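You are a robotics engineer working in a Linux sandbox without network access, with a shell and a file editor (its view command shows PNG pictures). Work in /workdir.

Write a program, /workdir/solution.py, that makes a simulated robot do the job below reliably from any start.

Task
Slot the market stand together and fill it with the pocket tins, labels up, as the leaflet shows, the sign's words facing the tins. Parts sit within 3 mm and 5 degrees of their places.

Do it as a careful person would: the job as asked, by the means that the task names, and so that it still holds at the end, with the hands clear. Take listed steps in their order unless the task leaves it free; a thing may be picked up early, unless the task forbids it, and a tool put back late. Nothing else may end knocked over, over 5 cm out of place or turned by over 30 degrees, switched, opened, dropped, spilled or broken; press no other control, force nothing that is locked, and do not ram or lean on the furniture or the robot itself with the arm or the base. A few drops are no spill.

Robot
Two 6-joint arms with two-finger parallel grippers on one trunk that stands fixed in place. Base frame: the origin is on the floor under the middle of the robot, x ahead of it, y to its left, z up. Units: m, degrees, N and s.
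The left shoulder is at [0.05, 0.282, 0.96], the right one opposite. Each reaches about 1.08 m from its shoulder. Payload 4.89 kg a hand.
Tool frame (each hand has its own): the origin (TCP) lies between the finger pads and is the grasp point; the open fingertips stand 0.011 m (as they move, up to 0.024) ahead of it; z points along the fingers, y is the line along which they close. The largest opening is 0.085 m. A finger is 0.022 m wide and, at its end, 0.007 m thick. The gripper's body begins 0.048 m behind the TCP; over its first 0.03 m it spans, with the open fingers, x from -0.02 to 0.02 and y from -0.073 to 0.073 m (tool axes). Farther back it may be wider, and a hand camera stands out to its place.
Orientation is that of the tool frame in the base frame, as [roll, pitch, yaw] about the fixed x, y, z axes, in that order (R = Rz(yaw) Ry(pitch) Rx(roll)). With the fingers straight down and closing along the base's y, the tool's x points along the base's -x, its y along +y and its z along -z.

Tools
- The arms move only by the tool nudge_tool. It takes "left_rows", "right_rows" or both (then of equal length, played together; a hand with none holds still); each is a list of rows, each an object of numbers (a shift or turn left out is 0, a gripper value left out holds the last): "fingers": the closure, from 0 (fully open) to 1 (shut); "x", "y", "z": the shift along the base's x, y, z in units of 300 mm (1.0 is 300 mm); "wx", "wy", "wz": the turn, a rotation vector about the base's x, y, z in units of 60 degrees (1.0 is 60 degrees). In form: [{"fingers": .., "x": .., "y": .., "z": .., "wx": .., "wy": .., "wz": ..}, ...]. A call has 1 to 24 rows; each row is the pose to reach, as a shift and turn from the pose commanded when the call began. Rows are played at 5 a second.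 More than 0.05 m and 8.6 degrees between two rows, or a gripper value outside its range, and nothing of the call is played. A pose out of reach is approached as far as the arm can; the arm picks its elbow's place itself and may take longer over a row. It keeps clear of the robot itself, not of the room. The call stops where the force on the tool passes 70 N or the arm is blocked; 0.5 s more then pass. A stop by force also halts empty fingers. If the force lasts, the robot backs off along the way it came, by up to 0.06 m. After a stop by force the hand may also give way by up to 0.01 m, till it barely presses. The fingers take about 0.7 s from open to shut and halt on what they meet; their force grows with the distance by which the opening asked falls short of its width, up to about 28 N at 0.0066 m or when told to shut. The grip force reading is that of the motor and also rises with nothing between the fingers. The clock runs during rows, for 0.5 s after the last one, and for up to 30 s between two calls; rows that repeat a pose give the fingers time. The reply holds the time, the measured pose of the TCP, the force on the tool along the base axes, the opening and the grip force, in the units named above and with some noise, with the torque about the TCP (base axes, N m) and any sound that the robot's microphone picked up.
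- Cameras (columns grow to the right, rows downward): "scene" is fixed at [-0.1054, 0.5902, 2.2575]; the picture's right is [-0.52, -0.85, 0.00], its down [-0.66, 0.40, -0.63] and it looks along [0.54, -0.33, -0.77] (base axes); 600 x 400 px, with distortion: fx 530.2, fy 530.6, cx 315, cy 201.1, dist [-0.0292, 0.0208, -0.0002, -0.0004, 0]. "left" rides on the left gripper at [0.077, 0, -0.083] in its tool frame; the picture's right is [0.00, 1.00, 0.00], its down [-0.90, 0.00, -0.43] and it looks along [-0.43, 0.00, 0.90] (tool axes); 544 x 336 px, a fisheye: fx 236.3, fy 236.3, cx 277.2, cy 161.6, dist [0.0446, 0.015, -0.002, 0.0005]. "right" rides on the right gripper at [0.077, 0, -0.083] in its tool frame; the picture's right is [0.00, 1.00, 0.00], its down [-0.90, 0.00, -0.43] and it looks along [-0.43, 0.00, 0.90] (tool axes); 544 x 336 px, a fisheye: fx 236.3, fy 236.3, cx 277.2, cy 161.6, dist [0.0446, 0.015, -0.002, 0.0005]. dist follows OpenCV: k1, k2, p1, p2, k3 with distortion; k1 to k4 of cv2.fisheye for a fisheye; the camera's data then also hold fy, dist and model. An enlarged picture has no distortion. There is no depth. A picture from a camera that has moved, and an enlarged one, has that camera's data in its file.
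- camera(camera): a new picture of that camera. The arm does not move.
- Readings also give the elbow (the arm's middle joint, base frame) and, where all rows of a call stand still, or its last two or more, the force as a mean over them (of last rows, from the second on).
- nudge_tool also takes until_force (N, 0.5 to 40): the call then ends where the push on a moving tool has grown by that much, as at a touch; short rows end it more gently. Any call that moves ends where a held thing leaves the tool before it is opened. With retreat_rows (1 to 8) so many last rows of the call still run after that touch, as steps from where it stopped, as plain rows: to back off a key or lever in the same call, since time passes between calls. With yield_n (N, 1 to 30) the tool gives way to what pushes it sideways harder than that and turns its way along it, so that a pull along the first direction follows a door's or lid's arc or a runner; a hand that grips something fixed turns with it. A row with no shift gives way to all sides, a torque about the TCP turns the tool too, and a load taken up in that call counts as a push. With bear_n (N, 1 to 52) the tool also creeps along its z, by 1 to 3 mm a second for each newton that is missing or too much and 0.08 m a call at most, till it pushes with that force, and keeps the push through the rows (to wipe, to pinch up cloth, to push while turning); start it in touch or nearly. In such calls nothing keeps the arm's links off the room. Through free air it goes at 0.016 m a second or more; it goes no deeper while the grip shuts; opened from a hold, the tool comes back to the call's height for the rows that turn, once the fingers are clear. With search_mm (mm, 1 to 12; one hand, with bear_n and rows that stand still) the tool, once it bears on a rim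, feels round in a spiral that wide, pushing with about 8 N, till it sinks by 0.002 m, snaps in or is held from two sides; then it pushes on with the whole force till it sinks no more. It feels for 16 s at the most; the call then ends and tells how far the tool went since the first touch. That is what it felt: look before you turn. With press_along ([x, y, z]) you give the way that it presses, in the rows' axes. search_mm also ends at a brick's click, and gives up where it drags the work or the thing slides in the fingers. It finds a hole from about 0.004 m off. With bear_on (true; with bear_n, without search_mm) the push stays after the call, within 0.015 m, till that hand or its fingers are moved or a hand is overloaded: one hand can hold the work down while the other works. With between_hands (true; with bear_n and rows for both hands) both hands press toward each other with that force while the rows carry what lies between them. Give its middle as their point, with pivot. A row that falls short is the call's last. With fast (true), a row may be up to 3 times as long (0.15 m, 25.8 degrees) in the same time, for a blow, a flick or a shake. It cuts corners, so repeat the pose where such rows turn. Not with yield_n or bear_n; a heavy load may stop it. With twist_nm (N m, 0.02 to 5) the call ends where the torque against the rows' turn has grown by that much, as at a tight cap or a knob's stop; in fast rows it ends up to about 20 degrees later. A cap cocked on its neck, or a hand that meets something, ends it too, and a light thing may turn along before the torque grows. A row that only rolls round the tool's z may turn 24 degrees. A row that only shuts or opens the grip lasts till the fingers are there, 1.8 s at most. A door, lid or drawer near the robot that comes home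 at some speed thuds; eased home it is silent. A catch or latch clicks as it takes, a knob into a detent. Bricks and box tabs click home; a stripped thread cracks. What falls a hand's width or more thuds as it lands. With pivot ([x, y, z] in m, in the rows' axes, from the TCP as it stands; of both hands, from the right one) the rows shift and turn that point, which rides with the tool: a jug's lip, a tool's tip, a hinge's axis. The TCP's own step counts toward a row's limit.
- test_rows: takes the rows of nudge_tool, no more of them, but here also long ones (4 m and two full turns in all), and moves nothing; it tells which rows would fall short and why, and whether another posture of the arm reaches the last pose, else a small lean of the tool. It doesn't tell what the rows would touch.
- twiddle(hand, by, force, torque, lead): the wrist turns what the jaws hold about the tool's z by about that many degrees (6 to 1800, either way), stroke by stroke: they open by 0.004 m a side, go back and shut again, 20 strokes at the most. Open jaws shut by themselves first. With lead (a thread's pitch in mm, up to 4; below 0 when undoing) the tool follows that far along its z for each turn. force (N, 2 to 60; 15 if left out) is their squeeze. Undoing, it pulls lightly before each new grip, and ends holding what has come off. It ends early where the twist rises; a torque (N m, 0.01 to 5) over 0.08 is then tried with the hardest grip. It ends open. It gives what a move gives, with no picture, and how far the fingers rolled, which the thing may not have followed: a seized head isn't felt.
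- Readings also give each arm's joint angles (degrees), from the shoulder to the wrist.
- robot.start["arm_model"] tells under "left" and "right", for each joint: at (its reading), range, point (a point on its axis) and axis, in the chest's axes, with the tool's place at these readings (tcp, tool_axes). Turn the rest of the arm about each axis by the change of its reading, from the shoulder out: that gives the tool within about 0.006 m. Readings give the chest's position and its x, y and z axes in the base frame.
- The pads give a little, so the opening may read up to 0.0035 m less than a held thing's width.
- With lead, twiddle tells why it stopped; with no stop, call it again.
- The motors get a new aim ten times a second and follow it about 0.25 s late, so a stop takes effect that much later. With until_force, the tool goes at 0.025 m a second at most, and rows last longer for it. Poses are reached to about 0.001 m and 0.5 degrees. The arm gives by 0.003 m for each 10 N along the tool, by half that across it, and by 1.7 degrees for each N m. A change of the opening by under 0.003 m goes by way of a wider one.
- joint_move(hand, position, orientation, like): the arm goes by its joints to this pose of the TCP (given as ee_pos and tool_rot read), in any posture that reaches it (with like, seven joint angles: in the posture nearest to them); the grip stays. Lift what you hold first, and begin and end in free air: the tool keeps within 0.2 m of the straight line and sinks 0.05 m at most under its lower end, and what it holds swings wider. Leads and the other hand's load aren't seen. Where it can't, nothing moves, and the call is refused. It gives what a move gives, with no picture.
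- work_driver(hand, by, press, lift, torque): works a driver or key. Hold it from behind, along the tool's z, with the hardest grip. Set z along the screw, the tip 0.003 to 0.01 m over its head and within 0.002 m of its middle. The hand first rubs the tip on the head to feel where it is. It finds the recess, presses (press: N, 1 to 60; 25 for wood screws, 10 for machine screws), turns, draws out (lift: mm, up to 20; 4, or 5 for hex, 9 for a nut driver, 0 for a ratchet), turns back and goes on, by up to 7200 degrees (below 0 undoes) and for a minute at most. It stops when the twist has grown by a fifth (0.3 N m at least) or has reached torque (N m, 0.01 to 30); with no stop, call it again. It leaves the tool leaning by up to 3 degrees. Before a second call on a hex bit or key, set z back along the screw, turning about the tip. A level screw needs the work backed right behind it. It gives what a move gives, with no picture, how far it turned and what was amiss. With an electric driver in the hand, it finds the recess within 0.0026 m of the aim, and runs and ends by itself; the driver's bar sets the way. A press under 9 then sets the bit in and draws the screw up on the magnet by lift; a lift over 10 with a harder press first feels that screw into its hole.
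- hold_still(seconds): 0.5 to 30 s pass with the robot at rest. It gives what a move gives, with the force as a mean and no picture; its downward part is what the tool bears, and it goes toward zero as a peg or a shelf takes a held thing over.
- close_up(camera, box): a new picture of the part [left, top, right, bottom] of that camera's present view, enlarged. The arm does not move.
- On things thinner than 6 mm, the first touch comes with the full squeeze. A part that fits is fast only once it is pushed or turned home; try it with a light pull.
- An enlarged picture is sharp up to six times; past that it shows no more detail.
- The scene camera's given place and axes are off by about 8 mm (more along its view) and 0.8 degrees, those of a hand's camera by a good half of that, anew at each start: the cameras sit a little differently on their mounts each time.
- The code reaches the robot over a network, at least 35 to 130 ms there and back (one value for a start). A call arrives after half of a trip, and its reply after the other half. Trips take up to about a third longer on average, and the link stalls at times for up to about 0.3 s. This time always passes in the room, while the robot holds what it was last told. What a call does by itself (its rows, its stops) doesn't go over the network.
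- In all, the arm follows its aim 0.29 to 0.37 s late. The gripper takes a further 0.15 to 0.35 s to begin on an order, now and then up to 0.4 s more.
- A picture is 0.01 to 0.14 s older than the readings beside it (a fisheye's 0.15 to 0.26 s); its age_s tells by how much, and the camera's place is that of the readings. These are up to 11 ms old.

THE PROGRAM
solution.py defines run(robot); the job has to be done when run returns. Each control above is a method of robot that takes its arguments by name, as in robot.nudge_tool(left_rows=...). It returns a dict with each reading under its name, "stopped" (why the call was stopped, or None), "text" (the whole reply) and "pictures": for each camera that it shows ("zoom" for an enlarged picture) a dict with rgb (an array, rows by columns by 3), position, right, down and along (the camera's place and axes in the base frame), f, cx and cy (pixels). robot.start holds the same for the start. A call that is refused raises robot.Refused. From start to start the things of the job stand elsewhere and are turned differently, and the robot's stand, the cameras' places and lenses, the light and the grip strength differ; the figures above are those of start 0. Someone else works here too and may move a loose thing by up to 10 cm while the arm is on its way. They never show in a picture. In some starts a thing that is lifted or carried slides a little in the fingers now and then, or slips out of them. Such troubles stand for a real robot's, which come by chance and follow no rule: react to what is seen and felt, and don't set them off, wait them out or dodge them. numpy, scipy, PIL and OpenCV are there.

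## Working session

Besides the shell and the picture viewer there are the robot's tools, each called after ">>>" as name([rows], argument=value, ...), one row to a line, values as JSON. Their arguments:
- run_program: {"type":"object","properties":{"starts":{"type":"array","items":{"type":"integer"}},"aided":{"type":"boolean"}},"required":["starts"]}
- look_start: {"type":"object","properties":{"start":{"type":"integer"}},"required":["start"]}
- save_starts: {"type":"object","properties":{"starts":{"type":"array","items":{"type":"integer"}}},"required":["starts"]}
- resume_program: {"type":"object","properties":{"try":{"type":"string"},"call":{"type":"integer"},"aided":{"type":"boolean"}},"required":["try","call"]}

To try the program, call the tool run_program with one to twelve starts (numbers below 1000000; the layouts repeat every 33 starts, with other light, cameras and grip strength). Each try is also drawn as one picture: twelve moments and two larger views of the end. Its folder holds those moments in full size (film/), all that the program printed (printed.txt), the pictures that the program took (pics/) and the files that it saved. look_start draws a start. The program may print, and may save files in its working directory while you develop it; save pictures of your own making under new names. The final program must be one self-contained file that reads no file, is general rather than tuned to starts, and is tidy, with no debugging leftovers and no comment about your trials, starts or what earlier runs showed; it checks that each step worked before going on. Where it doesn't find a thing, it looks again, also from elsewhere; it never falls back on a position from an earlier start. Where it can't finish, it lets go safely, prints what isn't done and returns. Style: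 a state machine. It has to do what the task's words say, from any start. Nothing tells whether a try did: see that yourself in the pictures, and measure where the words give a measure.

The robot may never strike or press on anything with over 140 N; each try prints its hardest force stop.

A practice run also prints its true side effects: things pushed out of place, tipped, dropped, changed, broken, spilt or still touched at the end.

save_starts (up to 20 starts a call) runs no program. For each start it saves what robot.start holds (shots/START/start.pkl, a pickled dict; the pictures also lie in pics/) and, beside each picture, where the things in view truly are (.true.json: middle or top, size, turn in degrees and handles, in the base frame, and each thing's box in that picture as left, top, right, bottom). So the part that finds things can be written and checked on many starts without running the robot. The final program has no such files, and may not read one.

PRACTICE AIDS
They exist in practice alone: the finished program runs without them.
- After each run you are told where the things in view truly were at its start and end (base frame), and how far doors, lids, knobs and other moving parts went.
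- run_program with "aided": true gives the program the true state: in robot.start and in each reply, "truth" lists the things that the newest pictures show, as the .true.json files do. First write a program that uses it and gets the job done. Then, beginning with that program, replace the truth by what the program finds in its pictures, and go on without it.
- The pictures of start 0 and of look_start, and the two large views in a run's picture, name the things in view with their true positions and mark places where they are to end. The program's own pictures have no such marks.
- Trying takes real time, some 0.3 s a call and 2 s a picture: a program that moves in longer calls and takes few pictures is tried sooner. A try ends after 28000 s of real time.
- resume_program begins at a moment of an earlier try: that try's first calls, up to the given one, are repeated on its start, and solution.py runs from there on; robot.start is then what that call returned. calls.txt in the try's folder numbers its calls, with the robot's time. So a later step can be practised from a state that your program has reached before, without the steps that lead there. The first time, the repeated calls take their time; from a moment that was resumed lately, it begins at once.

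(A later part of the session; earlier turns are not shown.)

```bash
cd /workdir && cat src/c_arm.py
```

```text
# ---------------------------------------------------------------- the arms

LINK_RADIUS = 0.066
ROWS_PER_CALL = 21
SETTLED = 1.4 * MM


class Halted(Exception):
    """A move through free air was stopped."""

    def __init__(self, arm, reason):
        super().__init__(reason)
        self.arm = arm


@functools.lru_cache(maxsize=None)
def hand_skin(opening_mm):
    boxes = np.vstack([gripper_boxes(opening_mm * MM), CAMERA_BOXES])
    fine = boxes[:, 1, 2] > -0.01
    return np.vstack([skin(boxes[fine], 5 * MM), skin(boxes[~fine], 13 * MM)])


def bare_hand(opening):
    """Points on the hand, in the tool frame."""
    return hand_skin(round(opening / MM))


def loaded_hand(shape, grip):
    """Points on the hand and on the thing that it holds, in the tool frame."""
    return np.vstack([bare_hand(shape.width(grip)), carry(inverse(grip), shape.skin)])


def steps(start, end, length=0.04, angle=7.5):
    """Poses along the straight way from start (left out) to end."""
    distance, degrees = gap_between(start, end)
    count = max(1, int(np.ceil(max(distance / length, degrees / angle))))
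    move, rotation = end[:3, 3] - start[:3, 3], rotation_between(start, end)
    return [placed(twist(np.r_[0, 0, 0, part * rotation]) @ start, start[:3, 3] + part * move)
            for part in np.arange(1, count + 1) / count]


class Arm:
    """One arm with its hand's camera. Each arm keeps its own measure of where the desk frame is."""

    def __init__(self, robot, name):
        def length(vector, axis):
            return np.linalg.norm(np.cross(vector, axis))

        self.robot, self.name, self.reading = robot, name, robot.start
        model, chest = robot.start["arm_model"][name], np.array(robot.start["chest position"])
        joints, tcp = np.array(model["point"]), np.array(model["tcp"])
        across, fingers = np.array(model["axis"][1]), np.array(model["tool_axes"][2])
        self.base = chest + joints[0]
        self.upper, self.fore = length(joints[3] - joints[1], across), length(joints[4] - joints[3], across)
        self.link, self.hand = length(joints[6] - joints[5], fingers), (tcp - joints[5]) @ fingers
        self.offset = (joints[5] - joints[0]) @ across
        self.lens = {key: value for key, value in robot.start["pictures"][name].items() if key != "rgb"}
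        self.lens_size = np.array(np.shape(robot.start["pictures"][name]["rgb"])[1::-1])
        self.aim = self.measured()
        self.mount = inverse(self.aim) @ camera_pose(self.lens)
        self.eye, self.desk, self.calibrated = self.mount, np.eye(4), False
        self.pad_offset = None  # how far along the tool's y the camera sees the middle between the pads

    # What the arm reads.

    def read(self, key):
        return np.array(self.reading[f"{self.name}_{key}"], float)

    def measured(self):
        return placed(turn("xyz", self.read("tool_rot")), self.read("ee_pos"))

    @property
    def pose(self):
        return inverse(self.desk) @ self.measured()

    @property
    def target(self):
        """The pose that the arm was last told to take."""
        return inverse(self.desk) @ self.aim

    @property
    def opening(self):
        return float(np.clip(self.read("grip_width"), 0, FULL_OPENING))

    @property
    def force(self):
        return self.read("force") @ self.desk[:3, :3]

    # Where the arm can go.

    def outward(self, position):
        """The level direction from the arm's base to a position."""
        direction = (position - carry(inverse(self.desk), self.base)) * (1, 1, 0)
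        return direction / np.linalg.norm(direction)

    def bearing(self, position):
        x, y, _ = self.outward(position)
        return np.degrees(np.arctan2(y, x))

    def posture(self, pose, wrist_limit=168):
        """The reach left to spare at a pose (below zero if it can't be taken), and points along the links."""
        x, y, z, position = (self.desk @ pose)[:3].T
        wrist = position - self.hand * z - self.base
        radius = np.hypot(*wrist[:2])
        if radius < 0.24:
            return -MM, None
        angle = np.arctan2(wrist[1], wrist[0]) - np.arcsin(self.offset / radius)
        across = np.array([-np.sin(angle), np.cos(angle), 0])
        link = np.cross(z, across)
        bend = np.linalg.norm(link) + 1e-9
        link /= bend
        end = wrist - self.link * link - self.offset * across
        span = np.linalg.norm(end)
        spare = self.upper + self.fore - span
        if spare < 0 or span < 0.25 or bend < 0.3 or abs(np.arctan2(link @ y, -link @ x)) > np.radians(wrist_limit):
            return min(spare, -MM), None
        along = (self.upper ** 2 - self.fore ** 2 + span ** 2) / (2 * span)
        elbow = (along * end + np.sqrt(self.upper ** 2 - along ** 2) * np.cross(end, across)) / span
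        links = np.vstack([np.linspace(elbow, end, 6), np.linspace(end, wrist - self.link * link, 3)[1:], wrist])
        return spare, carry(inverse(self.desk), links + self.base)

    @property
    def solids(self):
        """The hand and, roughly, the links, where they now are."""
        links = self.posture(self.pose)[1]
        boxes = [] if links is None else [Solid(np.stack([links - LINK_RADIUS, links + LINK_RADIUS], 1))]
        return [Solid(np.vstack([gripper_boxes(self.opening), CAMERA_BOXES]), self.pose), *boxes]

    def room(self, pose, bulk, solids):
        """The spare reach, and the clearance of the links and of the hand's bulk (points in the tool frame)."""
        spare, links = self.posture(pose)
        if spare < SPARE_REACH:
            return spare, -1.0
        return spare, min(clearance(carry(pose, bulk), solids), clearance(links, solids, 0.1) - LINK_RADIUS)

    def route(self, start, goal, bulk, solids, margin=0.018):
        """Corners of a clear way to the goal, the lowest that is found; None if there is none."""
        ends = [(end[:3, 3], self.room(end, bulk, solids)[1]) for end in (start, goal)]

        def clear(a, b):
            for pose in steps(a, b, 0.015, 5)[::-1]:
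                needed = min(margin, *(max(free, -0.05) - 1.5 * MM + 0.2 * np.linalg.norm(pose[:3, 3] - at) for at, free in ends))
                if self.room(pose, bulk, solids)[1] < needed:
                    return False
            return True

        def raised(pose, height, pull):
            return shift(*(max(height - pose[2, 3], 0) * UP - pull * self.outward(pose[:3, 3]))) @ pose

        if self.posture(goal)[0] < SPARE_REACH:
            return None
        if clear(start, goal):
            return [goal]
        lowest = min(start[2, 3], goal[2, 3])
        for height in lowest + np.array([0.03, 0.06, 0.09, 0.12, 0.16, 0.2, 0.25, 0.3]):
            pulls = (0, 0.03, 0.07, 0.14)
            firsts = [p for p in (raised(start, height, pull) for pull in pulls) if clear(start, p)]
            lasts = [p for p in (raised(goal, height, pull) for pull in pulls) if firsts and clear(goal, p)]
            for first, last in itertools.product(firsts, lasts):
                if clear(first, last):
                    return [first, last, goal]
            for first, last, swing in itertools.product(firsts[-1:], lasts[-1:], (0, -45, 45)):
                middle = (first[:3, 3] + last[:3, 3]) / 2
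                neutral = placed(hand_pose(self.bearing(middle) + swing, 20), middle)
                if clear(first, neutral) and clear(neutral, last):
                    return [first, neutral, last, goal]
        return self.route(start, goal, bulk, solids, margin / 2) if margin > 0.005 else None

    def vantages(self, point, heading, tilt, distance, bulk, solids):
        """Free poses from which the camera looks at a point, beginning with the nearest to the one asked for."""
        aside = np.cross(self.outward(point), UP)
        changes = itertools.product((0, 0.04, 0.08, 0.13), (0, -20, 20, -40, 40), range(0, 50, 7))
        for farther, swing, lean in sorted(changes, key=lambda change: np.abs(change) @ (250, 0.6, 1)):
            pose = twist(np.r_[0, 0, 0, np.radians(lean) * aside]) @ hand_pose(heading + swing, tilt)
            pose = placed(pose, point - carry(pose @ self.eye, (0, 0, distance + farther)))
            spare, free = self.room(pose, bulk, solids)
            if spare > 0.015 and free > 0.02 and (pose @ self.eye)[2, 2] < -0.4:
                yield pose

    # Moving.

    def play(self, poses, opening=None, **options):
        """Play poses as rows; gives the reason if the move was stopped. The fingers narrow first, or widen last."""
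        grips = [{}] * len(poses)
        if opening is not None:
            first = len(poses) - 3 if opening > self.opening else 0
            grips[first:] = [{"fingers": float(np.clip(1 - opening / FULL_OPENING, 0, 1))}] * len(poses[first:])
        for first in range(0, len(poses), ROWS_PER_CALL):
            aims = [self.desk @ pose for pose in poses[first:first + ROWS_PER_CALL]]
            moves = [np.r_[(aim - self.aim)[:3, 3] / 0.3, np.degrees(rotation_between(self.aim, aim)) / 60] for aim in aims]
            rows = [dict(zip(("x", "y", "z", "wx", "wy", "wz"), move.tolist()), **grip)
                    for move, grip in zip(moves, grips[first:])]
            self.reading = self.robot.nudge_tool(**{f"{self.name}_rows": rows}, **options)
            stopped = self.reading["stopped"]
            if not stopped and "as far as the arm can" in self.reading["text"]:
                stopped = gap_between(self.measured(), aims[-1])[0] > 2.5 * MM and "the rows fell short"
            if stopped:
                self.aim = self.stopped_aim([self.aim, *aims], stopped)
                return stopped
            self.aim = self.measured() if options.keys() & {"yield_n", "bear_n"} else aims[-1]
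        return None

    def stopped_aim(self, aims, reason):
        """What the arm is told to hold after a stop: a pose on the rows' line, or else the one it has."""
        measured = self.measured()
        if "row's line" not in reason:
            return measured
        line = [pose for a, b in zip(aims, aims[1:]) for pose in [a, *steps(a, b, 0.2 * MM, 0.1)]]
        return min(line, key=lambda pose: gap_between(pose, measured)[0])

    def follow(self, corners, opening=None, length=0.04):
        """Go through free air by these corners and come to rest."""
        poses = [self.target]
        for corner in corners:
            poses += steps(poses[-1], corner, length)
            poses.append(corner)
        stopped = self.play(poses[1:] + [corners[-1]], opening)
        if stopped:
            raise Halted(self, stopped)

    def creep(self, *corners):
        """A short, slow move, after which the order held is checked against where the hand is; gives the miss."""
        self.follow(corners, length=0.006)
        miss = gap_between(self.aim, self.measured())[0]
        share = 0.3 if miss < SETTLED else 0.85
        change = twist(np.r_[0, 0, 0, 0.3 * rotation_between(self.aim, self.measured())])
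        self.aim = placed(change @ self.aim, ((1 - share) * self.aim + share * self.measured())[:3, 3])
        return miss

    def settle(self, goal):
        """Creep to a pose in free air, again if the hand ends up beside it."""
        for _ in range(3):
            if self.creep(goal) < SETTLED:
                break

    def feel(self, goal, force, length, **options):
        """Move toward a goal until something resists; tells whether something did."""
        return self.play(steps(self.target, goal, length, 1) + [goal], until_force=force, **options)

    def set_fingers(self, opening):
        self.play([self.target] * 3, opening)

    # Looking.

    def look(self, points):
        """An enlarged picture that holds these points."""
        local = carry(inverse(self.pose @ self.eye), points)
        flat = np.clip(local[:, :2] / np.maximum(local[:, 2:], 0.02), -1.3, 1.3)
        half = np.clip(np.ptp(flat, axis=0).max() / 2 + 0.04, 0.2, 1.1)
        u, v = np.clip((flat.min(0) + flat.max(0)) / 2, (half - 1.4, -0.6), (1.4 - half, 0.6))
        corners = distort(self.lens, np.array([[u - half, v, 1], [u + half, v, 1]]))
        box = [corners[0, 0], corners[:, 1].mean() - 8, corners[1, 0], corners[:, 1].mean() + 8]
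        picture = self.robot.close_up(camera=self.name, box=[int(round(b)) for b in box])["pictures"]["zoom"]
        return View(picture, inverse(self.desk) @ camera_pose(picture) @ inverse(self.mount), self.eye, self.opening)

    def calibrate(self, sightings, plinth):
        """Find the camera's true seat and the desk frame from views of the plinth, each with its pose as fitted."""
        matches = []
        for view, pose in sightings:
            index, found, normals, strength, _ = view.match(PLINTH, pose, 0.8 * MM)
            seen = strength > 0
            matches.append((view, PLINTH.points[index[seen]], found[seen], normals[seen]))

        def changes(x):
            return self.mount @ twist(x[:6]), twist(np.r_[x[6:9], 0, 0, x[9]])

        def errors(x):
            eye, desk = changes(x)
            parts = [x[:6] / 0.02]
            for view, points, found, normals in matches:
                local = carry(inverse(view.tool @ eye) @ desk @ plinth, points)
                parts.append(np.sum((view.centre + view.f * local[:, :2] / local[:, 2:] - found) * normals, 1))
            return np.concatenate(parts)

        rough = least_squares(errors, np.zeros(10), x_scale=0.01).x
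        result = least_squares(errors, rough, x_scale=0.01, loss="cauchy", f_scale=0.4)
        self.calibrated = np.median(np.abs(result.fun)) < 0.6
        log(self.name, "calibration", result.x[:3] * 1e3, np.degrees(result.x[3:6]), "residual %.2f" % np.median(np.abs(result.fun)))  #dev
        if self.calibrated:
            self.eye, desk = changes(result.x)
            self.desk = self.desk @ desk
```

```bash
cd /workdir && cat src/d_world.py src/e_plan.py
```

```text
# ---------------------------------------------------------------- what stands on the desk

LEAFLET = Solid(boxes_mm((195, 560, -300, 250, -22, 40), (210, 560, -300, 250, -22, 270)))
ROOM = [Solid(boxes_mm((-240, 560, -610, 620, -60, -22))),  # the desk
        Solid(boxes_mm((-900, 560, -700, -602, -60, 900))),  # the wall beside it
        Solid(boxes_mm((-900, 560, 582, 900, -60, 142), (-900, 560, 700, 900, 142, 260),
                       (-220, 120, 700, 1000, 142, 540))),  # the counter on its other side, and what stands on it
        LEAFLET]
UNSEEN = Solid(boxes_mm((-240, 200, -610, 620, -22, 140)))
LOW_THINGS = Solid(boxes_mm((-240, 200, -610, 620, -22, 8)))
RACK = boxes_mm((-78, -52, -14, 14, 0, 13), (52, 78, -14, 14, 0, 13))
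FIXTURES = {  # what a part comes on, in the part's frame
    SIDE: (RACK, boxes_mm((-140, 132, -71, 211, -9, 0))),
    SIGN: (RACK, boxes_mm((-136, 136, -19, 263, -9, 0))),
    SHELF: (boxes_mm((-64, -51, -45, 45, -8, 0), (51, 64, -45, 45, -8, 0)),)}
SPOTS = [(-0.03, -0.40), (-0.03, -0.20), (-0.10, 0.03), (0.0, 0.28)]
MORE_SPOTS = [(0.04, -0.25), (-0.14, -0.25), (-0.14, -0.48), (0.08, -0.48), (-0.14, 0.0), (0.05, 0.0),
              (-0.12, 0.22), (0.08, 0.22), (0.0, 0.42)]
SPINS = {SIDE: (0,), SHELF: (0, 180), SIGN: (0,), TIN: range(0, 360, 15)}  # turns that leave a thing the same
REST_Z = {SIDE: MAT_Z, SHELF: MAT_Z + 8 * MM, SIGN: MAT_Z}


class Thing:
    def __init__(self, shape, pose, colour=None):
        self.shape, self.pose, self.colour = shape, pose, colour
        self.place, self.failed = None, []  # the tool's poses of grasps that came to nothing

    @property
    def solid(self):
        return Solid(self.shape.boxes, self.pose)

    @property
    def middle(self):
        return carry(self.pose, self.shape.middle)

    def outline(self, margin=0.0):
        return carry(self.pose, corners_of(self.shape.boxes, margin))


class Place:
    """Where a thing belongs: on the plinth, or on what fills the places below it."""

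    def __init__(self, name, shape, spot, depth, below=(), colour=None):
        self.name, self.shape, self.spot, self.depth = name, shape, spot, depth
        self.below, self.colour, self.thing, self.tries = below, colour, None, 0

    @property
    def rise(self):
        """How much too high a thing lies that has not gone in."""
        return NOTCH if self.shape is SIGN else self.depth

    def home(self):
        points = [carry(place.thing.pose, self.spot) for place in self.below]
        if self.shape is SIDE:
            return self.below[0].thing.pose @ shift(*self.spot)
        if self.shape is TIN:
            return shift(*points[0])
        x, y, _ = points[1] - points[0]
        return shift(*np.mean(points, axis=0)) @ turn("z", np.degrees(np.arctan2(y, x)))

    def holds(self, pose):
        """Whether a thing at this pose sits here."""
        home = self.home()
        distance = np.linalg.norm(carry(pose, self.shape.middle) - carry(home, self.shape.middle))
        angle = min(gap_between(pose, home @ turn("z", spin))[1] for spin in SPINS[self.shape])
        return distance < 3 * MM and (tilt_of(pose) < 4.5 if self.shape.round else angle < 2.5)

    def fill(self, thing):
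        thing.pose = placed(thing.pose, [*thing.pose[:2, 3], self.home()[2, 3]])
        thing.place, self.thing = self, thing

    def empty(self):
        self.thing.place, self.thing = None, None


class Rest(Place):
    """A spot at which a thing is set down for the time being."""

    def __init__(self, shape, pose):
        super().__init__("rest", shape, pose, 13 * MM if shape in (SIDE, SIGN) else 2 * MM)

    def home(self):
        return self.spot


def places_on(plinth):
    """The places in the leaflet's order."""
    ground = Place("plinth", PLINTH, None, 0)
    ground.thing = plinth
    sides = [Place(f"{name} side", SIDE, (GROOVE_X, y, -GROOVE_DEPTH), GROOVE_DEPTH, [ground])
             for name, y in (("left", GROOVE_Y), ("right", -GROOVE_Y))]
    shelves = [Place(f"{name} shelf", SHELF, (x, 0, z), TAB_HEIGHT, sides)
               for name, (x, z) in zip(("lowest", "middle", "top"), TABS)]
    tins = [Place(f"{colour} tin {number}", TIN, (x, 0, POCKET_FLOOR), 11 * MM - POCKET_FLOOR, [shelf], colour)
            for colour, shelf in zip(ROW_COLOURS, shelves) for number, x in enumerate(POCKETS, 1)]
    return sides + shelves + tins + [Place("sign", SIGN, (FORK_X, 0, SIGN_SEAT), FORK_TOP - SIGN_SEAT, sides)]


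def label_of(pose, view, solids=()):
    """Which salve the label at this pose stands for; None if no printed label is seen there."""
    x, y = np.mgrid[-16:17:1.0, -16:17:1.0].reshape(2, -1)
    points = carry(pose, np.c_[x, y, np.full_like(x, 19)][np.hypot(x, y) < 16.5] * MM)
    points = points[view.shows(points, solids)]
    if len(points) < 300:
        return None
    colours = view.colours(points)
    r, g, b = np.median(colours, axis=0)
    darkest = colours[:, np.argmin((r, g, b))]
    printed = (np.percentile(darkest, 96) - np.median(darkest)) / max(r, g, b)
    log("label", pose[:3, 3] * 1e3, (r, g, b), "printed %.2f" % printed, level=2)  #dev
    if printed < 0.1:
        return None
    return "lavender" if b > g else "comfrey" if g > r else "calendula"


def faced(pose, view, solids=()):
    """The sign's pose, turned round if need be so that its lettered face, bordered in green, is where the view shows it."""
    x, z = np.mgrid[-110:111:2.0, 16:61:2.0].reshape(2, -1)
    eye = carry(inverse(pose), view.camera[:3, 3])
    points = carry(pose, np.c_[x, np.full_like(x, np.copysign(3, eye[1])), z] * MM)
    points = points[view.shows(points, solids)]
    if len(points) < 600 or abs(eye[1]) < 0.2 * np.linalg.norm(eye):
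        return pose
    r, g, _ = view.colours(points).T
    log("sign face", np.sign(eye[1]), "%.2f" % np.mean(g > r), len(points))  #dev
    return pose if (np.mean(g > r) > 0.1) == (eye[1] < 0) else pose @ turn("z", 180)


class Desk:
    """The things that have been seen, and the fixtures that hold them."""

    def __init__(self):
        self.plinth = Thing(PLINTH, np.eye(4))
        self.things, self.fixtures = [], []
        self.places, self.surveyed = places_on(self.plinth), False

    def solids(self, *without):
        return [thing.solid for thing in [self.plinth, *self.things] if thing not in without]

    @property
    def stand(self):
        return [self.plinth] + [thing for thing in self.things if thing.place]

    def loose(self, shape, colour=None):
        return [t for t in self.things if t.shape is shape and not t.place and colour in (None, t.colour)]

    def count(self, shape, colour=None):
        return sum(t.shape is shape and colour in (None, t.colour) for t in self.things)

    def missing(self):
        wanted = [(SIDE, None, 2), (SHELF, None, 3), (SIGN, None, 1)] + [(TIN, c, 3) for c in ROW_COLOURS]
        return {shape for shape, colour, number in wanted if self.count(shape, colour) < number}

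    def move_stand(self, pose):
        """The plinth is at this pose, and what is on it has gone along."""
        change = pose @ inverse(self.plinth.pose)
        for thing in self.stand:
            thing.pose = change @ thing.pose

    def is_free(self, shape, pose):
        """Whether a thing could be at this pose without being inside a known one."""
        shrink = 7 * MM if shape.round else 3 * MM
        reach = np.ptp(shape.skin, axis=0) / 2
        core = shape.middle + np.maximum(1 - shrink / reach, 0) * (shape.skin - shape.middle)
        return clearance(carry(pose, core), [LEAFLET, *self.solids()]) > 0

    def add(self, thing):
        if not self.surveyed:
            self.fixtures += [Solid(boxes, thing.pose) for boxes in FIXTURES.get(thing.shape, ())]
        self.things.append(thing)

    def refind(self, thing, view):
        """The best fit of a thing near where it was last seen."""
        guesses, sigma = [thing.pose], (5, 5, 3, 1, 1, 3)
        if thing.shape is TIN:
            sigma, at = (5, 5, 8, 15, 15, 0), thing.pose[:2, 3]
            guesses += [guess for z in thing.pose[2, 3] + np.array([-0.006, 0.006])
                        for guess in scan(TIN, [shift(z=z)], [view], at - 0.014, at + 0.014, 2 * MM, 1)]
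        fits = [fit_pose(thing.shape, guess, [view], sigma, 4 * MM, self.solids(thing)) for guess in guesses]
        return max(fits, key=lambda fit: fit.count)

    def notice(self, shape, view, spot, radius):
        """Add the things of this shape that a view shows near a spot."""
        front = -0.24 if shape is TIN else -0.21
        low, high = np.maximum(spot[:2] - radius, (front, -0.6)), np.minimum(spot[:2] + radius, (0.2, 0.6))
        if shape is TIN:
            turns, sigma = [shift(z=z) for z in (DESK_Z, MAT_Z)], (5, 5, 4, 8, 8, 0)
            guesses = scan(shape, turns, [view], low, high, 2.5 * MM, 24)
            for base in self.stand if self.surveyed else ():
                outline = base.outline(0.01)
                if base.shape in (PLINTH, SHELF) and (outline[:, :2].min(0) < high).all() and (outline[:, :2].max(0) > low).all():
                    turns = [shift(z=carry(base.pose, base.shape.skin)[:, 2].max() - depth) for depth in (0, 5 * MM)]
                    guesses += scan(shape, turns, [view], outline[:, :2].min(0), outline[:, :2].max(0), 2.5 * MM, 6)
        else:
            headings = range(-180, 180, 3) if self.surveyed else range(-12, 13, 3)
            turns, sigma = [shift(z=REST_Z[shape]) @ turn("z", a) for a in headings], (5, 5, 3, 0.5, 0.3, 3)
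            guesses = scan(shape, turns, [view], low, high, 4 * MM, 8)
        for _ in range(2):
            fits = [fit_pose(shape, guess, [view], sigma, 4 * MM, self.solids()) for guess in guesses
                    if self.is_free(shape, guess)]
            known = len(self.things)
            for fit in sorted(fits, key=lambda fit: -fit.count):
                log("candidate", shape.name, ps(fit.pose), "%.2f" % fit.support, fit.count, level=2)  #dev
                if not (fit.good(0.62, 30) if shape is TIN else fit.good(0.68, 100)) or not self.is_free(shape, fit.pose):
                    continue
                colour = label_of(fit.pose, view, self.solids()) if shape is TIN else None
                if colour or shape is not TIN:
                    self.add(Thing(shape, fit.pose, colour))
                    log("found", shape.name, colour or "", ps(fit.pose), "%.2f" % fit.support, fit.count)  #dev
            if len(self.things) == known or shape is TIN:
                break


# ---------------------------------------------------------------- choosing a grasp

LIFT = 0.04
HOVER = 0.022  # how high over its place's mouth a thing is brought
PLAY = {SIDE: 0.018, SHELF: 0.012, SIGN: 0.02, TIN: 0.016}  # how much wider than the thing the hand opens
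RELEASE_PLAY = 0.007
LEAN_COST = 2.0
LEANS = {SIDE: (0,), SHELF: (0, 2, 4, 6), SIGN: (0, 2, 4, 6, 7, 8, 9, 10, 12, 14), TIN: (0,)}


def back(tool, distance):
    return tool @ shift(z=-distance)


def standoff(shape, grip):
    """How far the hand has to draw back along its fingers to be clear of the thing."""
    x, _, z = carry(inverse(grip), shape.skin).T
    return max(0.05, 0.04 - z[np.abs(x) < 0.022].min())


def grip_options(shape):
    """Ways to hold a thing: what each costs, and the tool's pose in the thing's frame."""
    tip = fingertip(np.ptp(shape.spans[1]))
    for heading, tilt in itertools.product((0, 180), range(-65, 66, 5)):
        hand, sine, cosine = hand_pose(heading, tilt), abs(np.sin(np.radians(tilt))), np.cos(np.radians(tilt))
        if shape is TIN and heading == 0 and abs(tilt) <= 45:
            edge = np.clip(0.2 * tilt, -6, 6) * MM
            for cost, height in ((0, 7 * MM), (3, 11 * MM)):
                height += (11 * MM - abs(edge)) * sine
                yield cost + 0.1 * abs(tilt - 10), shift(z=height) @ hand @ shift(-edge, 0, -tip)
        elif shape is SIDE and abs(tilt) <= 45:
            for z in (58, 64, 70, 82):
                yield 0.1 * abs(tilt - 15) + 0.25 * (z - 58), shift(25 * MM, 0, z * MM) @ hand
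        elif shape is SHELF and heading == 0 and abs(tilt) <= 55:
            for x in (0, -15, 15, -30, 30):
                yield 0.1 * (abs(tilt) + abs(x)), shift(x * MM, 0, tip * cosine + 11 * MM * sine - 4 * MM) @ hand
        elif shape is SIGN:
            for x, z in itertools.product(range(-100, 101, 20), (30, 38, 46, 52, 58)):
                yield 0.06 * (abs(tilt) + abs(x)) + 0.2 * (z - 30), shift(x * MM, 0, z * MM) @ hand


@functools.lru_cache(maxsize=None)
def grips(shape):
    """The grips in which only the pads touch the thing, cheapest first."""
    options = [(cost, grip) for cost, grip in grip_options(shape)
               if clearance(carry(grip, bare_hand(shape.width(grip) + 0.012)), [Solid(shape.boxes)]) > 3 * MM]
    return sorted(options, key=lambda option: option[0])


def centred(shape, grip, pad_offset):
    """A grip once the fingers have shut: they centre the thing, and its y axis is the line along which they close."""
    if shape.round:
        grip = turn("z", -heading_of(grip)) @ grip
    closing = grip[:3, 1] * np.sign(grip[1, 1])
    grip = placed(twist(np.r_[0, 0, 0, np.cross(closing, (0, 1, 0))]) @ grip, grip[:3, 3] * (1, 0, 1))
    return grip @ shift(y=-pad_offset)


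def find_in_hand(shape, grip, views, solids, pads_known):
    """The fit of a held thing, which may have slid down or swivelled between the pads; the holding hand's view is first."""
    tool, sigma = views[0].tool, (3, 0.5, 3, 0.3, 4, 0.3)
    tools = [tool @ shift(y=y * MM) for y in ((0,) if pads_known else range(-3, 4))]
    fit = max((fit_pose(shape, at @ inverse(grip), views, sigma, 1.2 * MM, solids) for at in tools), key=lambda fit: fit.count)
    if fit.support > 0.78:
        return fit
    drop, fits = 0.01 + 0.3 * np.ptp(shape.skin[:, 2]), []
    for at, swivels in itertools.product(tools[1::2] or tools, np.arange(-32.5, 33, 2.5).reshape(9, 3)):
        turns = [at @ turn("y", swivel) @ inverse(grip) for swivel in swivels]
        for guess in scan(shape, turns, views[-1:], (-0.01, -drop), (0.01, 0.008), 1.5 * MM, 2, fit.pose[:3, [0, 2]].T):
            guess = fit_pose(shape, guess, views[-1:], sigma, 2.5 * MM, solids).pose
            fits.append(fit_pose(shape, guess, views, sigma, 1.2 * MM, solids))
    other = max(fits, key=lambda fit: fit.count * fit.support, default=fit)
    return other if other.support > fit.support + 0.1 and other.count > fit.count else fit


def leaning(place, lean):
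    """A place's pose, tipped toward the robot about the line at which the thing enters."""
    home = place.home()
    pivot = home[:3, 3] + (place.depth - 5 * MM if place.shape is SIGN else 5 * MM) * UP
    return shift(*pivot) @ turn("y", -lean) @ shift(*-pivot) @ home


def strain(arm, poses, opening, solids):
    """What it costs the arm to pass these poses, the first being the one at work; infinite if it can't."""
    if any(arm.posture(pose, 150)[0] < SPARE_REACH + 2 * MM for pose in poses):
        return np.inf
    rooms = []
    for pose in poses:
        rooms.append(arm.room(pose, bare_hand(opening), solids))
        if rooms[-1][1] < 0.8 * MM:
            return np.inf
    spares, frees = np.array(rooms).T
    twisted = abs(wrap(heading_of(poses[0]) - arm.bearing(poses[0][:3, 3])))
    return (120 * max(0, 0.04 - spares.min()) + 1500 * max(0, 0.006 - frees[1:].min()) + 30 * (0.03 - frees[-1])
            + 0.01 * twisted)


def best_pick(arm, thing, grip, solids):
    """The cost and the tool's pose of the best way to take a thing with this grip."""
    options, clear = [], standoff(thing.shape, grip)
    for spin in SPINS[thing.shape]:
        tool = thing.pose @ turn("z", spin) @ grip
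        poses = [tool, back(tool, 0.008), back(tool, 0.025), back(tool, clear), shift(z=LIFT) @ tool]
        gaps = [gap_between(tool, failed) for failed in thing.failed]
        repeats = sum(distance < 0.015 and angle < 20 for distance, angle in gaps)
        options.append((8 * repeats + strain(arm, poses, thing.shape.width(grip) + PLAY[thing.shape], solids), tool))
    return min(options, key=lambda option: option[0])


def best_put(arm, place, grip, solids):
    """The cost and the thing's pose of the best way to fill a place with this grip."""
    best, clear = (np.inf, place.home()), standoff(place.shape, grip)
    for lean, spin in itertools.product(LEANS[place.shape], SPINS[place.shape]):
        if LEAN_COST * lean < best[0]:
            seat = leaning(place, lean) @ turn("z", spin)
            tool = seat @ grip
            poses = [tool, back(tool, 0.008), seat @ shift(z=place.depth + HOVER) @ grip, back(tool, clear)]
            cost = LEAN_COST * lean + strain(arm, poses, place.shape.width(grip) + RELEASE_PLAY, solids)
            best = min(best, (cost, seat), key=lambda option: option[0])
    return best


def plan_grasp(arm, thing, place, solids, limit=np.inf):
    """The cost and the tool's pose of the best grasp for bringing a thing to a place, if any costs under the limit."""
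    best = None
    for cost, grip in grips(thing.shape):
        if cost < limit:
            more, tool = best_pick(arm, thing, grip, solids)
            cost += more
        if cost < limit:
            cost += best_put(arm, place, grip, solids)[0]
        if cost < limit:
            limit, best = cost, tool
    return limit, best


def next_aim(misses, slack):
    """The sideways offset at which a thing most likely goes in, given those at which it did not."""
    cell = 0.2 * MM
    grid = np.stack(np.meshgrid(*[np.arange(-15, 16) * cell] * 2, indexing="ij"), -1)
    belief = (1 + np.sum((grid / (0.7 * MM + 0.6 * np.array(slack))) ** 2, 2)) ** -3.0
    for miss in misses:
        belief *= 1 - 0.8 * np.exp(-np.sum(((grid - miss) / slack) ** 4, 2))
    spread = np.hypot(0.6 * np.array(slack), 0.3 * MM) / cell
    chance = cv2.GaussianBlur(belief, (0, 0), spread[1], sigmaY=spread[0], borderType=cv2.BORDER_CONSTANT)
    return grid[np.unravel_index(chance.argmax(), chance.shape)]
```

```bash
cd /workdir && cat src/f_job.py
```

```text
# ---------------------------------------------------------------- the job

SLACK = {SIDE: (0.7 * MM, 2 * MM), SHELF: (2 * MM, 2 * MM), TIN: (1.5 * MM, 1.5 * MM), SIGN: (1.2 * MM, 3 * MM)}
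PECKS = 3  # tries to get a thing in between two looks at it
RUB_STEPS = np.repeat([1.1, -1.1], [3, 7]) * MM
RUB_LOAD = 3.0
GIVE = 0.28 * MM  # how far the arm gives for each newton
MOST_TRIES = 8


class State(enum.Enum):
    FIND_PLINTH = enum.auto()
    CALIBRATE = enum.auto()
    SURVEY = enum.auto()
    CHOOSE = enum.auto()
    SEARCH = enum.auto()
    INSPECT = enum.auto()
    APPROACH = enum.auto()
    GRASP = enum.auto()
    CARRY = enum.auto()
    ALIGN = enum.auto()
    SEAT = enum.auto()
    RELEASE = enum.auto()
    VERIFY = enum.auto()
    RECOVER = enum.auto()
    REVIEW = enum.auto()
    FINISH = enum.auto()
    DONE = enum.auto()


class Job:
    def __init__(self, robot):
        self.robot = robot
        self.arms = [Arm(robot, name) for name in ("left", "right")]
        self.desk = Desk()
        self.state = State.FIND_PLINTH
        self.arm = self.place = self.thing = None  # who takes what where
        self.grip = None  # the tool's pose in the thing's frame
        self.origin = self.seat_pose = None  # the thing's pose where it was taken, and relative to its place's home
        self.sighting = self.last_seen = None
        self.holding, self.misses, self.doubted, self.looks, self.halts = False, [], [], 0, 0

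    def step(self):
        try:
            self.state = getattr(self, self.state.name.lower())()
        except Halted as halt:
            log("HALTED", halt)  #dev
            self.arm, self.state = halt.arm, State.RECOVER

    # Getting about.

    def other(self, arm):
        return self.arms[1 - self.arms.index(arm)]

    def nearest_arms(self, point):
        return sorted(self.arms, key=lambda arm: np.linalg.norm(carry(arm.desk, point) - arm.base))

    def carries(self, arm):
        return self.holding and arm is self.arm

    def bulk(self, arm, opening=FULL_OPENING):
        return loaded_hand(self.thing.shape, self.grip) if self.carries(arm) else bare_hand(opening)

    def fixed(self, *without):
        """What is in the way of either arm."""
        without += (self.thing,) if self.holding else ()
        solids = [*ROOM, *self.desk.fixtures, *self.desk.solids(*without)]
        return solids if self.desk.surveyed else solids + [UNSEEN]

    def obstacles(self, arm):
        other = self.other(arm)
        return self.fixed() + other.solids + ([self.thing.solid] if self.carries(other) else [])

    def travel(self, arm, goal, opening=FULL_OPENING):
        """Go to a pose if there is a clear way; an empty hand may first have to draw back."""
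        bulk, solids = self.bulk(arm, min(opening, arm.opening)), self.obstacles(arm) + [LOW_THINGS]
        corners = arm.route(arm.target, goal, bulk, solids)
        if self.carries(arm):
            if corners:
                arm.follow(corners, length=0.03)
            return bool(corners)
        drawn_back = back(arm.target, 0.06)
        if not corners and arm.room(drawn_back, bulk, solids)[1] > arm.room(arm.target, bulk, solids)[1]:
            corners = arm.route(drawn_back, goal, bulk, solids)
            corners = corners and [drawn_back, *corners]
        if corners:
            arm.follow(corners, opening)
        return bool(corners)

    def park(self, arm):
        position = arm.base + (0.38, 0.6 * arm.offset, 0.14)
        goal = inverse(arm.desk) @ placed(hand_pose(0, 0), position)
        return gap_between(arm.pose, goal)[0] < 0.01 or self.travel(arm, goal)

    def view(self, arm, point, swing, tilt, distance, radius):
        """Look at the surroundings of a point, from a side given by swing; None if the arm can't get there."""
        if not self.carries(self.other(arm)):
            self.park(self.other(arm))
        poses = arm.vantages(point, arm.bearing(point) + swing, tilt, distance, self.bulk(arm), self.obstacles(arm))
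        if not any(self.travel(arm, pose) for pose in itertools.islice(poses, 3)):
            return None
        axes = (arm.pose @ arm.eye)[:3, :2].T
        return arm.look(point + radius * np.vstack([axes, -axes]))

    # Finding the way round the desk.

    def sight_plinth(self, arm, swing, tilt, distance, slack, depths=(0,)):
        """A view of the plinth and its pose there, if it is within slack of where it is thought to be."""
        pose = self.desk.plinth.pose
        view = self.view(arm, pose[:3, 3], swing, tilt, distance, 0.165 + slack / 2)
        if view is None:
            return None
        headings, at = np.arange(-5, 5.1, 2.5) if slack < 0.1 else np.arange(-45, 46, 3), pose[:2, 3]
        guesses = [guess for z in depths for guess in
                   scan(PLINTH, [shift(z=z) @ turn("z", heading_of(pose) + a) for a in headings], [view],
                        at - slack - 0.01, at + slack + 0.01, 4 * MM, 1)]
        solids = self.desk.solids(self.desk.plinth)
        fits = [fit_pose(PLINTH, guess, [view], (10, 10, 20, 1, 1, 3), 5 * MM, solids) for guess in guesses]
        fit = max(fits, key=lambda fit: fit.count, default=None)
        log(arm.name, "plinth", fit and (ps(fit.pose), round(fit.support, 2), fit.count))  #dev
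        return (view, fit.pose) if fit and fit.good(0.6, 100) else None

    def follow_stand(self, arm):
        """Look for the plinth anew, in case it was moved; tells whether it was found."""
        for swing in (0, -40, 40):
            sighting = self.sight_plinth(arm, swing, 0, 0.42, 0.12)
            if sighting:
                self.desk.move_stand(shift(*sighting[1][:2, 3]) @ turn("z", heading_of(sighting[1])))
                return True
        return False

    def find_plinth(self):
        pictures = list(self.robot.start["pictures"].values())
        for _ in range(3):
            for rough in spot_plinth(pictures):
                for arm in self.arms:
                    arm.desk = rough
                arm = self.nearest_arms(np.zeros(3))[0]
                sighting = self.sight_plinth(arm, 0, 0, 0.44, 0.072, np.arange(-0.072, 0.073, 0.012))
                if sighting:
                    for arm in self.arms:
                        arm.desk = rough @ placed(turn("z", heading_of(sighting[1])), sighting[1][:3, 3])
                    return State.CALIBRATE
            for arm in self.arms:
                self.park(arm)
            pictures = [self.robot.camera(camera=name)["pictures"][name] for name in ("scene", "left", "right")]
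        return State.FINISH

    def calibrate(self):
        for arm in self.nearest_arms(np.zeros(3)):
            if arm.calibrated or np.linalg.norm(arm.desk[:2, 3] - arm.base[:2]) > 1.03:
                continue
            sightings = []
            for swing, tilt, distance in 2 * [(-55, 0, 0.32), (0, -18, 0.3), (55, 0, 0.32), (0, 22, 0.34),
                                              (-30, 15, 0.36), (30, 15, 0.36)]:
                sighting = self.sight_plinth(arm, swing, tilt, distance, 0.024, np.arange(-0.024, 0.025, 0.012))
                if sighting and gap_between(sighting[1], self.desk.plinth.pose)[0] < 0.02:
                    sightings.append(sighting)
                elif self.follow_stand(arm):
                    sightings = []
                if len(sightings) >= 4:
                    arm.calibrate(sightings[-4:], self.desk.plinth.pose)
                if arm.calibrated:
                    break
            log(arm.name, "desk", ps(arm.desk))  #dev
            if arm.calibrated and not self.other(arm).calibrated:
                self.other(arm).desk = arm.desk
        return State.SURVEY if any(arm.calibrated for arm in self.arms) else State.FINISH

    def scout(self, spot, swing, distance=0.37):
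        """Look down on a spot of the desk for the things that are missing."""
        point = np.array([*spot, MAT_Z])
        views = (self.view(arm, point, swing, -5, distance, 0.62 * distance)
                 for arm in self.nearest_arms(point) if arm.calibrated)
        view = next(filter(None, views), None)
        for shape in (SIDE, SIGN, SHELF, TIN):
            if view and shape in self.desk.missing():
                self.desk.notice(shape, view, point, 0.26 if shape is TIN else 0.16)

    def survey(self):
        for spot in SPOTS[::-1] if self.arms[0].pose[0, 3] > self.arms[1].pose[0, 3] else SPOTS:
            self.scout(spot, 0)
        self.desk.surveyed = True
        return State.CHOOSE

    def search(self):
        """Look for what is missing: first where it was last seen, then all over the desk."""
        wanted, known = (self.place.shape, self.place.colour), len(self.desk.loose(self.place.shape, self.place.colour))
        near = [] if self.last_seen is None else [(self.last_seen[:2], swing) for swing in (0, -50, 50)]
        swing = (0, -45, 45)[self.place.tries % 3]
        for spot, swing in near + [(spot, swing) for spot in MORE_SPOTS]:
            self.scout(spot, swing, 0.33)
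            if len(self.desk.loose(*wanted)) > known:
                break
        self.last_seen = None
        return State.CHOOSE

    def lose_track(self):
        self.last_seen = self.thing.middle
        self.desk.things.remove(self.thing)
        return State.SEARCH

    # Taking a thing.

    def choose(self):
        self.place = next((place for place in self.desk.places if not place.thing), None)
        if self.place is None:
            return State.REVIEW
        self.place.tries += 1
        if self.place.tries > MOST_TRIES:
            return State.FINISH
        best, last_arm = np.inf, self.arm
        for thing in self.desk.loose(self.place.shape, self.place.colour):
            for arm in self.nearest_arms(thing.middle):
                reach = np.linalg.norm((carry(arm.desk, thing.middle) - arm.base)[:2])
                extra = 0.6 * (arm is not last_arm) + 12 * max(0, reach - 0.7)
                extra += 25 * (0.6 - abs(thing.pose[1, 3])) * (thing.shape is SHELF)
                if arm.calibrated:
                    cost, tool = plan_grasp(arm, thing, self.place, self.fixed(thing), best - extra)
                    if tool is not None:
                        best, self.arm, self.thing, self.grip = cost + extra, arm, thing, inverse(thing.pose) @ tool
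        log(self.place.name, "cost %.1f" % best, best < np.inf and (self.arm.name, ps(self.thing.pose), ps(self.grip)))  #dev
        return State.INSPECT if best < np.inf else State.SEARCH

    def inspect(self):
        """Look at the thing from one side, and settle on the grasp."""
        arm, thing = self.arm, self.thing
        facing = wrap(heading_of(thing.pose @ self.grip) - arm.bearing(thing.middle))
        swing = facing - np.copysign(45, facing)
        small = thing.shape is TIN
        view = self.view(arm, thing.middle, swing, 10, 0.19 if small else 0.28, 0.08 if small else 0.14)
        fit = view and self.desk.refind(thing, view)
        log("inspect", fit and (ps(fit.pose), round(fit.support, 2), fit.count))  #dev
        if not fit or not fit.good() or (small and label_of(fit.pose, view) != thing.colour):
            return self.lose_track()
        thing.pose, self.sighting = faced(fit.pose, view, self.desk.solids(thing)) if thing.shape is SIGN else fit.pose, view
        if self.place.holds(thing.pose):
            self.place.fill(thing)
            return State.CHOOSE
        self.desk.notice(TIN, view, thing.middle, 0.1)
        _, tool = plan_grasp(arm, thing, self.place, self.fixed(thing))
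        if tool is None:
            return State.CHOOSE
        self.grip = inverse(thing.pose) @ tool
        return State.APPROACH

    def approach(self):
        arm, thing = self.arm, self.thing
        waiting = back(thing.pose @ self.grip, standoff(thing.shape, self.grip))
        if not self.travel(arm, waiting, thing.shape.width(self.grip) + PLAY[thing.shape]):
            thing.failed.append(thing.pose @ self.grip)
            return State.CHOOSE
        view = arm.look(thing.outline(0.01))
        sigma = (3, 3, 3, 6, 6, 0) if thing.shape is TIN else (3, 3, 3, 1, 1, 2)
        solids = self.desk.solids(thing)
        fit = fit_pose(thing.shape, thing.pose, [self.sighting, view], sigma, 2 * MM, solids)
        log("approach", ps(fit.pose), np.round(fit.shares, 2) * 100, fit.count, ps(self.grip))  #dev
        if not fit.good() and not fit_pose(thing.shape, fit.pose, [view], np.array(sigma) / 3, 1.5 * MM, solids).good(0.7):
            return self.lose_track()
        thing.pose = fit.pose
        return State.GRASP

    def grasps_it(self):
        return abs(self.arm.opening - self.thing.shape.width(self.grip)) < 3.5 * MM

    def grasp(self):
        arm, thing = self.arm, self.thing
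        tool = thing.pose @ self.grip @ shift(y=-(arm.pad_offset or 0))
        arm.settle(back(tool, 0.03))
        stopped = arm.feel(tool, 6, 0.004)
        log("grasp", stopped, ps(inverse(tool) @ arm.pose), arm.force)  #dev
        if gap_between(arm.pose, tool)[0] < 3 * MM:
            arm.set_fingers(0)
            log("closed", arm.opening * 1e3, arm.read("grip_force"), arm.force)  #dev
            self.holding = self.grasps_it()
        if not self.holding:
            self.withdraw(PLAY[thing.shape])
            return self.lose_track()
        self.grip = centred(thing.shape, inverse(thing.pose) @ arm.pose, arm.pad_offset or 0)
        self.origin, self.looks = arm.pose @ inverse(self.grip), 0
        arm.follow([shift(z=LIFT) @ arm.target], length=0.008)
        log("lifted", arm.opening * 1e3, arm.force)  #dev
        return State.CARRY

    def withdraw(self, play):
        self.arm.set_fingers(self.thing.shape.width(self.grip) + play)
        self.holding = False
        self.arm.follow([back(self.arm.target, standoff(self.thing.shape, self.grip))], length=0.015)

    # Putting it in its place.

    def over_place(self, height):
        """The tool's pose that holds the thing this high over its place."""
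        return self.place.home() @ self.seat_pose @ shift(z=height) @ self.grip

    def put_back(self):
        if isinstance(self.place, Rest):
            return State.FINISH
        self.thing.failed.append(self.origin @ self.grip)
        self.place, self.looks = Rest(self.thing.shape, self.origin), 0
        return State.CARRY

    def carry(self):
        arm, place = self.arm, self.place
        if not self.grasps_it():
            return State.RECOVER
        self.park(self.other(arm))
        cost, seat = best_put(arm, place, self.grip, self.fixed())
        self.seat_pose, self.misses = inverse(place.home()) @ seat, []
        log("carry", place.name, round(cost, 1), ps(self.seat_pose))  #dev
        heights = place.depth + HOVER + np.array([0] if place.shape is TIN else [0.012, 0])
        if (cost < np.inf or isinstance(place, Rest)) and any(self.travel(arm, self.over_place(h)) for h in heights):
            return State.ALIGN
        return self.put_back()

    def second_view(self):
        """The other hand's view of the held thing and its place, as a list of one or none."""
        other, middle = self.other(self.arm), self.thing.middle - 0.025 * UP
        across = wrap(2 * (heading_of(self.thing.pose) + 90 - other.bearing(middle))) / 2
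        view = self.view(other, middle, np.clip(0.6 * across, -40, 40), 25, 0.42, 0.17)
        if view is None:
            return []
        view.blockers = self.arm.solids
        if not register(view, self.desk.stand, self.desk.solids(), 0.004 if other.calibrated else 0.02):
            return []
        register(view, [below.thing for below in self.place.below], self.desk.solids(), 0.002)
        return [view]

    def refit_grip(self, view):
        """Find how the thing lies between the pads; its own hand sees a side or the sign only edge on."""
        arm, thing = self.arm, self.thing
        solids, known = self.desk.solids(thing), arm.pad_offset is not None
        fit = None if thing.shape in (SIDE, SIGN) else find_in_hand(thing.shape, self.grip, [view], solids, known)
        if not fit or (thing.shape is SHELF and fit.support < 0.78):
            fit = find_in_hand(thing.shape, self.grip, [view, *self.second_view()], solids, known)
        distance, angle = gap_between(fit.pose, view.tool @ inverse(self.grip))
        log("in hand", ps(self.grip @ inverse(view.tool) @ fit.pose), np.round(fit.shares, 2) * 100, fit.count)  #dev
        if fit.good(0.65, 20):
            arm.pad_offset = (inverse(view.tool) @ fit.pose)[1, 3]
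            if thing.shape is TIN and distance < 3 * MM and angle < 5:
                self.grip = centred(TIN, self.grip, arm.pad_offset)
            else:
                self.grip, thing.pose = inverse(fit.pose) @ view.tool, fit.pose

    def refit_supports(self, views):
        """Find where the things under the place now are; tells whether the views bear them out."""
        found = not self.place.below
        for support in (below.thing for below in self.place.below):
            sigma = (1, 1, 0, 0.4, 0, 0.2) if support.shape is SIDE else (1, 1, 0, 0, 0, 0.3)
            fit = fit_pose(support.shape, support.pose, views, sigma, 2 * MM, self.desk.solids(support))
            log("  support", ps(inverse(support.pose) @ fit.pose), np.round(fit.shares, 2) * 100, fit.count)  #dev
            if fit.good():
                support.pose = fit.pose
            found |= fit.good() or support is not self.desk.plinth
        return found

    def align(self):
        """Look at the thing over its place, and bring it straight above."""
        arm, thing, place = self.arm, self.thing, self.place
        if not self.grasps_it():
            return State.RECOVER
        self.looks += 1
        if self.looks > 9 or (len(self.misses) > 2 * PECKS and not isinstance(place, Rest)):
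            return self.put_back()
        thing.pose, before = arm.pose @ inverse(self.grip), self.over_place(0)
        view = arm.look(np.vstack([thing.outline(0.03), carry(place.home(), thing.shape.skin)]))
        if not self.refit_supports([view]) and self.looks == 1 and self.follow_stand(arm):
            return State.CARRY
        self.refit_grip(view)
        distance, angle = gap_between(before, self.over_place(0))
        if distance > 8 * MM or angle > 6:
            return State.CARRY
        arm.settle(self.over_place(place.depth + HOVER / 2))
        return State.SEAT

    def offset(self):
        """Where the held thing is: across its place, and how high over it."""
        seat = self.place.home() @ self.seat_pose
        x, y, z = (self.arm.pose - self.over_place(0))[:3, 3]
        return np.array([x, y, z / seat[2, 2]]) - z / seat[2, 2] * seat[:3, 2] * (1, 1, 0)

    def raised(self, height):
        """The arm's present aim, moved along the way in which the thing enters."""
        return shift(*height * (self.place.home() @ self.seat_pose)[:3, 2]) @ self.arm.target

    def lower(self, force):
        """Lower the thing till it meets this force; tells whether it is then in its place."""
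        self.arm.feel(self.raised(-self.offset()[2] - 3 * MM), force, 1.5 * MM)
        log("peck", self.offset() * 1e3, np.degrees(rotation_between(self.over_place(0), self.arm.pose)), self.arm.force)  #dev
        if self.place.shape is SIGN and tilt_of(self.seat_pose) > 3:
            return self.offset()[2] < 11 * MM  # leaning, it wedges once its notches have taken, and slides home when let go
        return self.offset()[2] < (4 * MM if self.place.shape is TIN else 3 * MM)

    def rub(self):
        """Slide the thing to and fro on its place's rim under a light load; tells whether it went in."""
        arm = self.arm
        for step in RUB_STEPS:
            goal = shift(y=step) @ self.raised((arm.force[2] - RUB_LOAD) * GIVE)
            arm.play(steps(arm.target, goal, 0.4 * MM) + [goal] * 2)
            log("  rub", self.offset() * 1e3, arm.force)  #dev
            if (arm.force[2] < RUB_LOAD / 3 or abs(arm.force[1]) > 2 * RUB_LOAD) and self.lower(4):
                return True
        return False

    def seat(self):
        """Lower the thing; if it stops short of its place, rub it along the rim, and then try a little beside."""
        arm, place = self.arm, self.place
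        for _ in range(PECKS):
            if self.misses:
                aside = shift(*next_aim(self.misses, SLACK[place.shape]))
                arm.creep(aside @ self.over_place(place.depth + 3 * MM))
            seated = self.lower(4)
            if not seated and self.offset()[2] < place.depth - 4 * MM:
                seated = self.lower(8)
            miss, too_high = self.offset(), place.depth + (-4 * MM if place.shape is SIGN else 3 * MM)
            if not seated and place.shape is not TIN and miss[2] < too_high:
                seated = self.rub()
            if not self.grasps_it():
                return State.RECOVER
            if seated:
                return State.RELEASE
            self.misses.append(miss[:2])
            on_rim = abs(self.offset()[2] - place.depth) < 3 * MM
            if on_rim and place.shape in (TIN, SHELF) and (len(self.misses) >= 2 * PECKS or isinstance(place, Rest)):
                return State.RELEASE  # it lies steady where it is, and can be taken up again
            arm.follow([self.raised(max(place.depth - self.offset()[2], 0) + 3 * MM)], length=0.008)
            if not on_rim:
                break  # it may have swivelled or slid in the fingers
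        arm.follow([self.raised(HOVER / 2)], length=0.008)
        return State.ALIGN

    def release(self):
        self.thing.pose = self.arm.pose @ inverse(self.grip)
        self.withdraw(RELEASE_PLAY)
        return State.CHOOSE if isinstance(self.place, Rest) else State.VERIFY

    def verify(self):
        arm, thing, place = self.arm, self.thing, self.place
        small, solids = thing.shape is TIN, self.desk.solids(thing)
        upright = place.home() @ turn("z", heading_of(self.seat_pose))
        guesses = [upright, placed(upright, thing.pose[:3, 3])]
        guesses += [shift(z=place.rise / 2) @ upright @ turn("y", roll) for roll in (-4, 4)] + [shift(z=place.rise) @ upright]
        views = [arm.look(thing.outline(0.02))]
        for swing in (None, 0, 50, -50) if small else (0, 50, -50):
            view = swing is not None and self.view(arm, thing.middle, swing, 15, *((0.19, 0.05) if small else (0.3, 0.14)))
            views = views[-1:] + [view] if view else views
            fits = [fit_pose(thing.shape, guess, views, (3, 3, 3, 5, 5, 0 if small else 2), 4 * MM, solids) for guess in guesses]
            fit = max(fits, key=lambda fit: fit.count)
            pose = faced(fit.pose, views[-1], solids) if thing.shape is SIGN else fit.pose
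            log("verify", ps(inverse(place.home()) @ pose), np.round(fit.shares, 2) * 100, fit.count)  #dev
            if fit.good(0.5) and place.holds(pose):
                thing.pose = pose
                place.fill(thing)
                return State.CHOOSE
        if not fit.good(0.5):
            return self.lose_track()
        thing.pose = pose
        return State.CHOOSE

    # When things go wrong, and the end.

    def recover(self):
        """After a move was stopped or a thing was lost: back off, and see what the hand still holds."""
        arm = self.arm
        self.halts += 1
        lost = self.holding and not self.grasps_it()
        if lost:
            self.thing.pose, self.holding = arm.pose @ inverse(self.grip), False
        arm.play(steps(arm.target, shift(z=0.03) @ arm.target, 0.01))
        if self.halts > 12:
            return State.FINISH
        if lost:
            return self.lose_track()
        if not self.desk.surveyed:
            return State.CALIBRATE
        return State.CARRY if self.holding else State.CHOOSE

    def review(self):
        """Look the whole stand over once more."""
        point = carry(self.desk.plinth.pose, (0, 0, 0.07))
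        views = [view for view in (self.view(self.arm, point, swing, 20, 0.33, 0.17) for swing in (-20, 20)) if view]
        views = [view for view in views if register(view, self.desk.stand, self.desk.solids(), 0.004)]
        doubted = []
        for place in self.desk.places:
            thing = place.thing
            sigma = (2, 2, 2, 3, 3, 0 if thing.shape is TIN else 1)
            fit = fit_pose(thing.shape, thing.pose, views, sigma, 2 * MM, self.desk.solids(thing))
            log("review", place.name, ps(inverse(place.home()) @ fit.pose), np.round(fit.shares, 2) * 100, fit.count, place.holds(fit.pose), level=2 - (fit.support < 0.6 or not place.holds(fit.pose)))  #dev
            if fit.shares and (max(fit.shares) < 0.45 or not place.holds(fit.pose)):
                doubted.append(place)
        self.doubted = [place for place in doubted if place.shape in (SIDE, SHELF)]
        for place in doubted:
            if place not in self.doubted:
                place.empty()
        return State.FINISH if doubted == self.doubted else State.CHOOSE

    def finish(self):
        if self.holding:
            self.withdraw(RELEASE_PLAY)
        for arm in self.arms:
            self.park(arm)
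        undone = [place.name for place in self.desk.places if not place.thing or place in self.doubted]
        print("Not done: " + ", ".join(undone) if undone else "The stand is assembled and filled.")
        return State.DONE


def run(robot):
    job = Job(robot)
    while job.state is not State.DONE:
        job.step()
```

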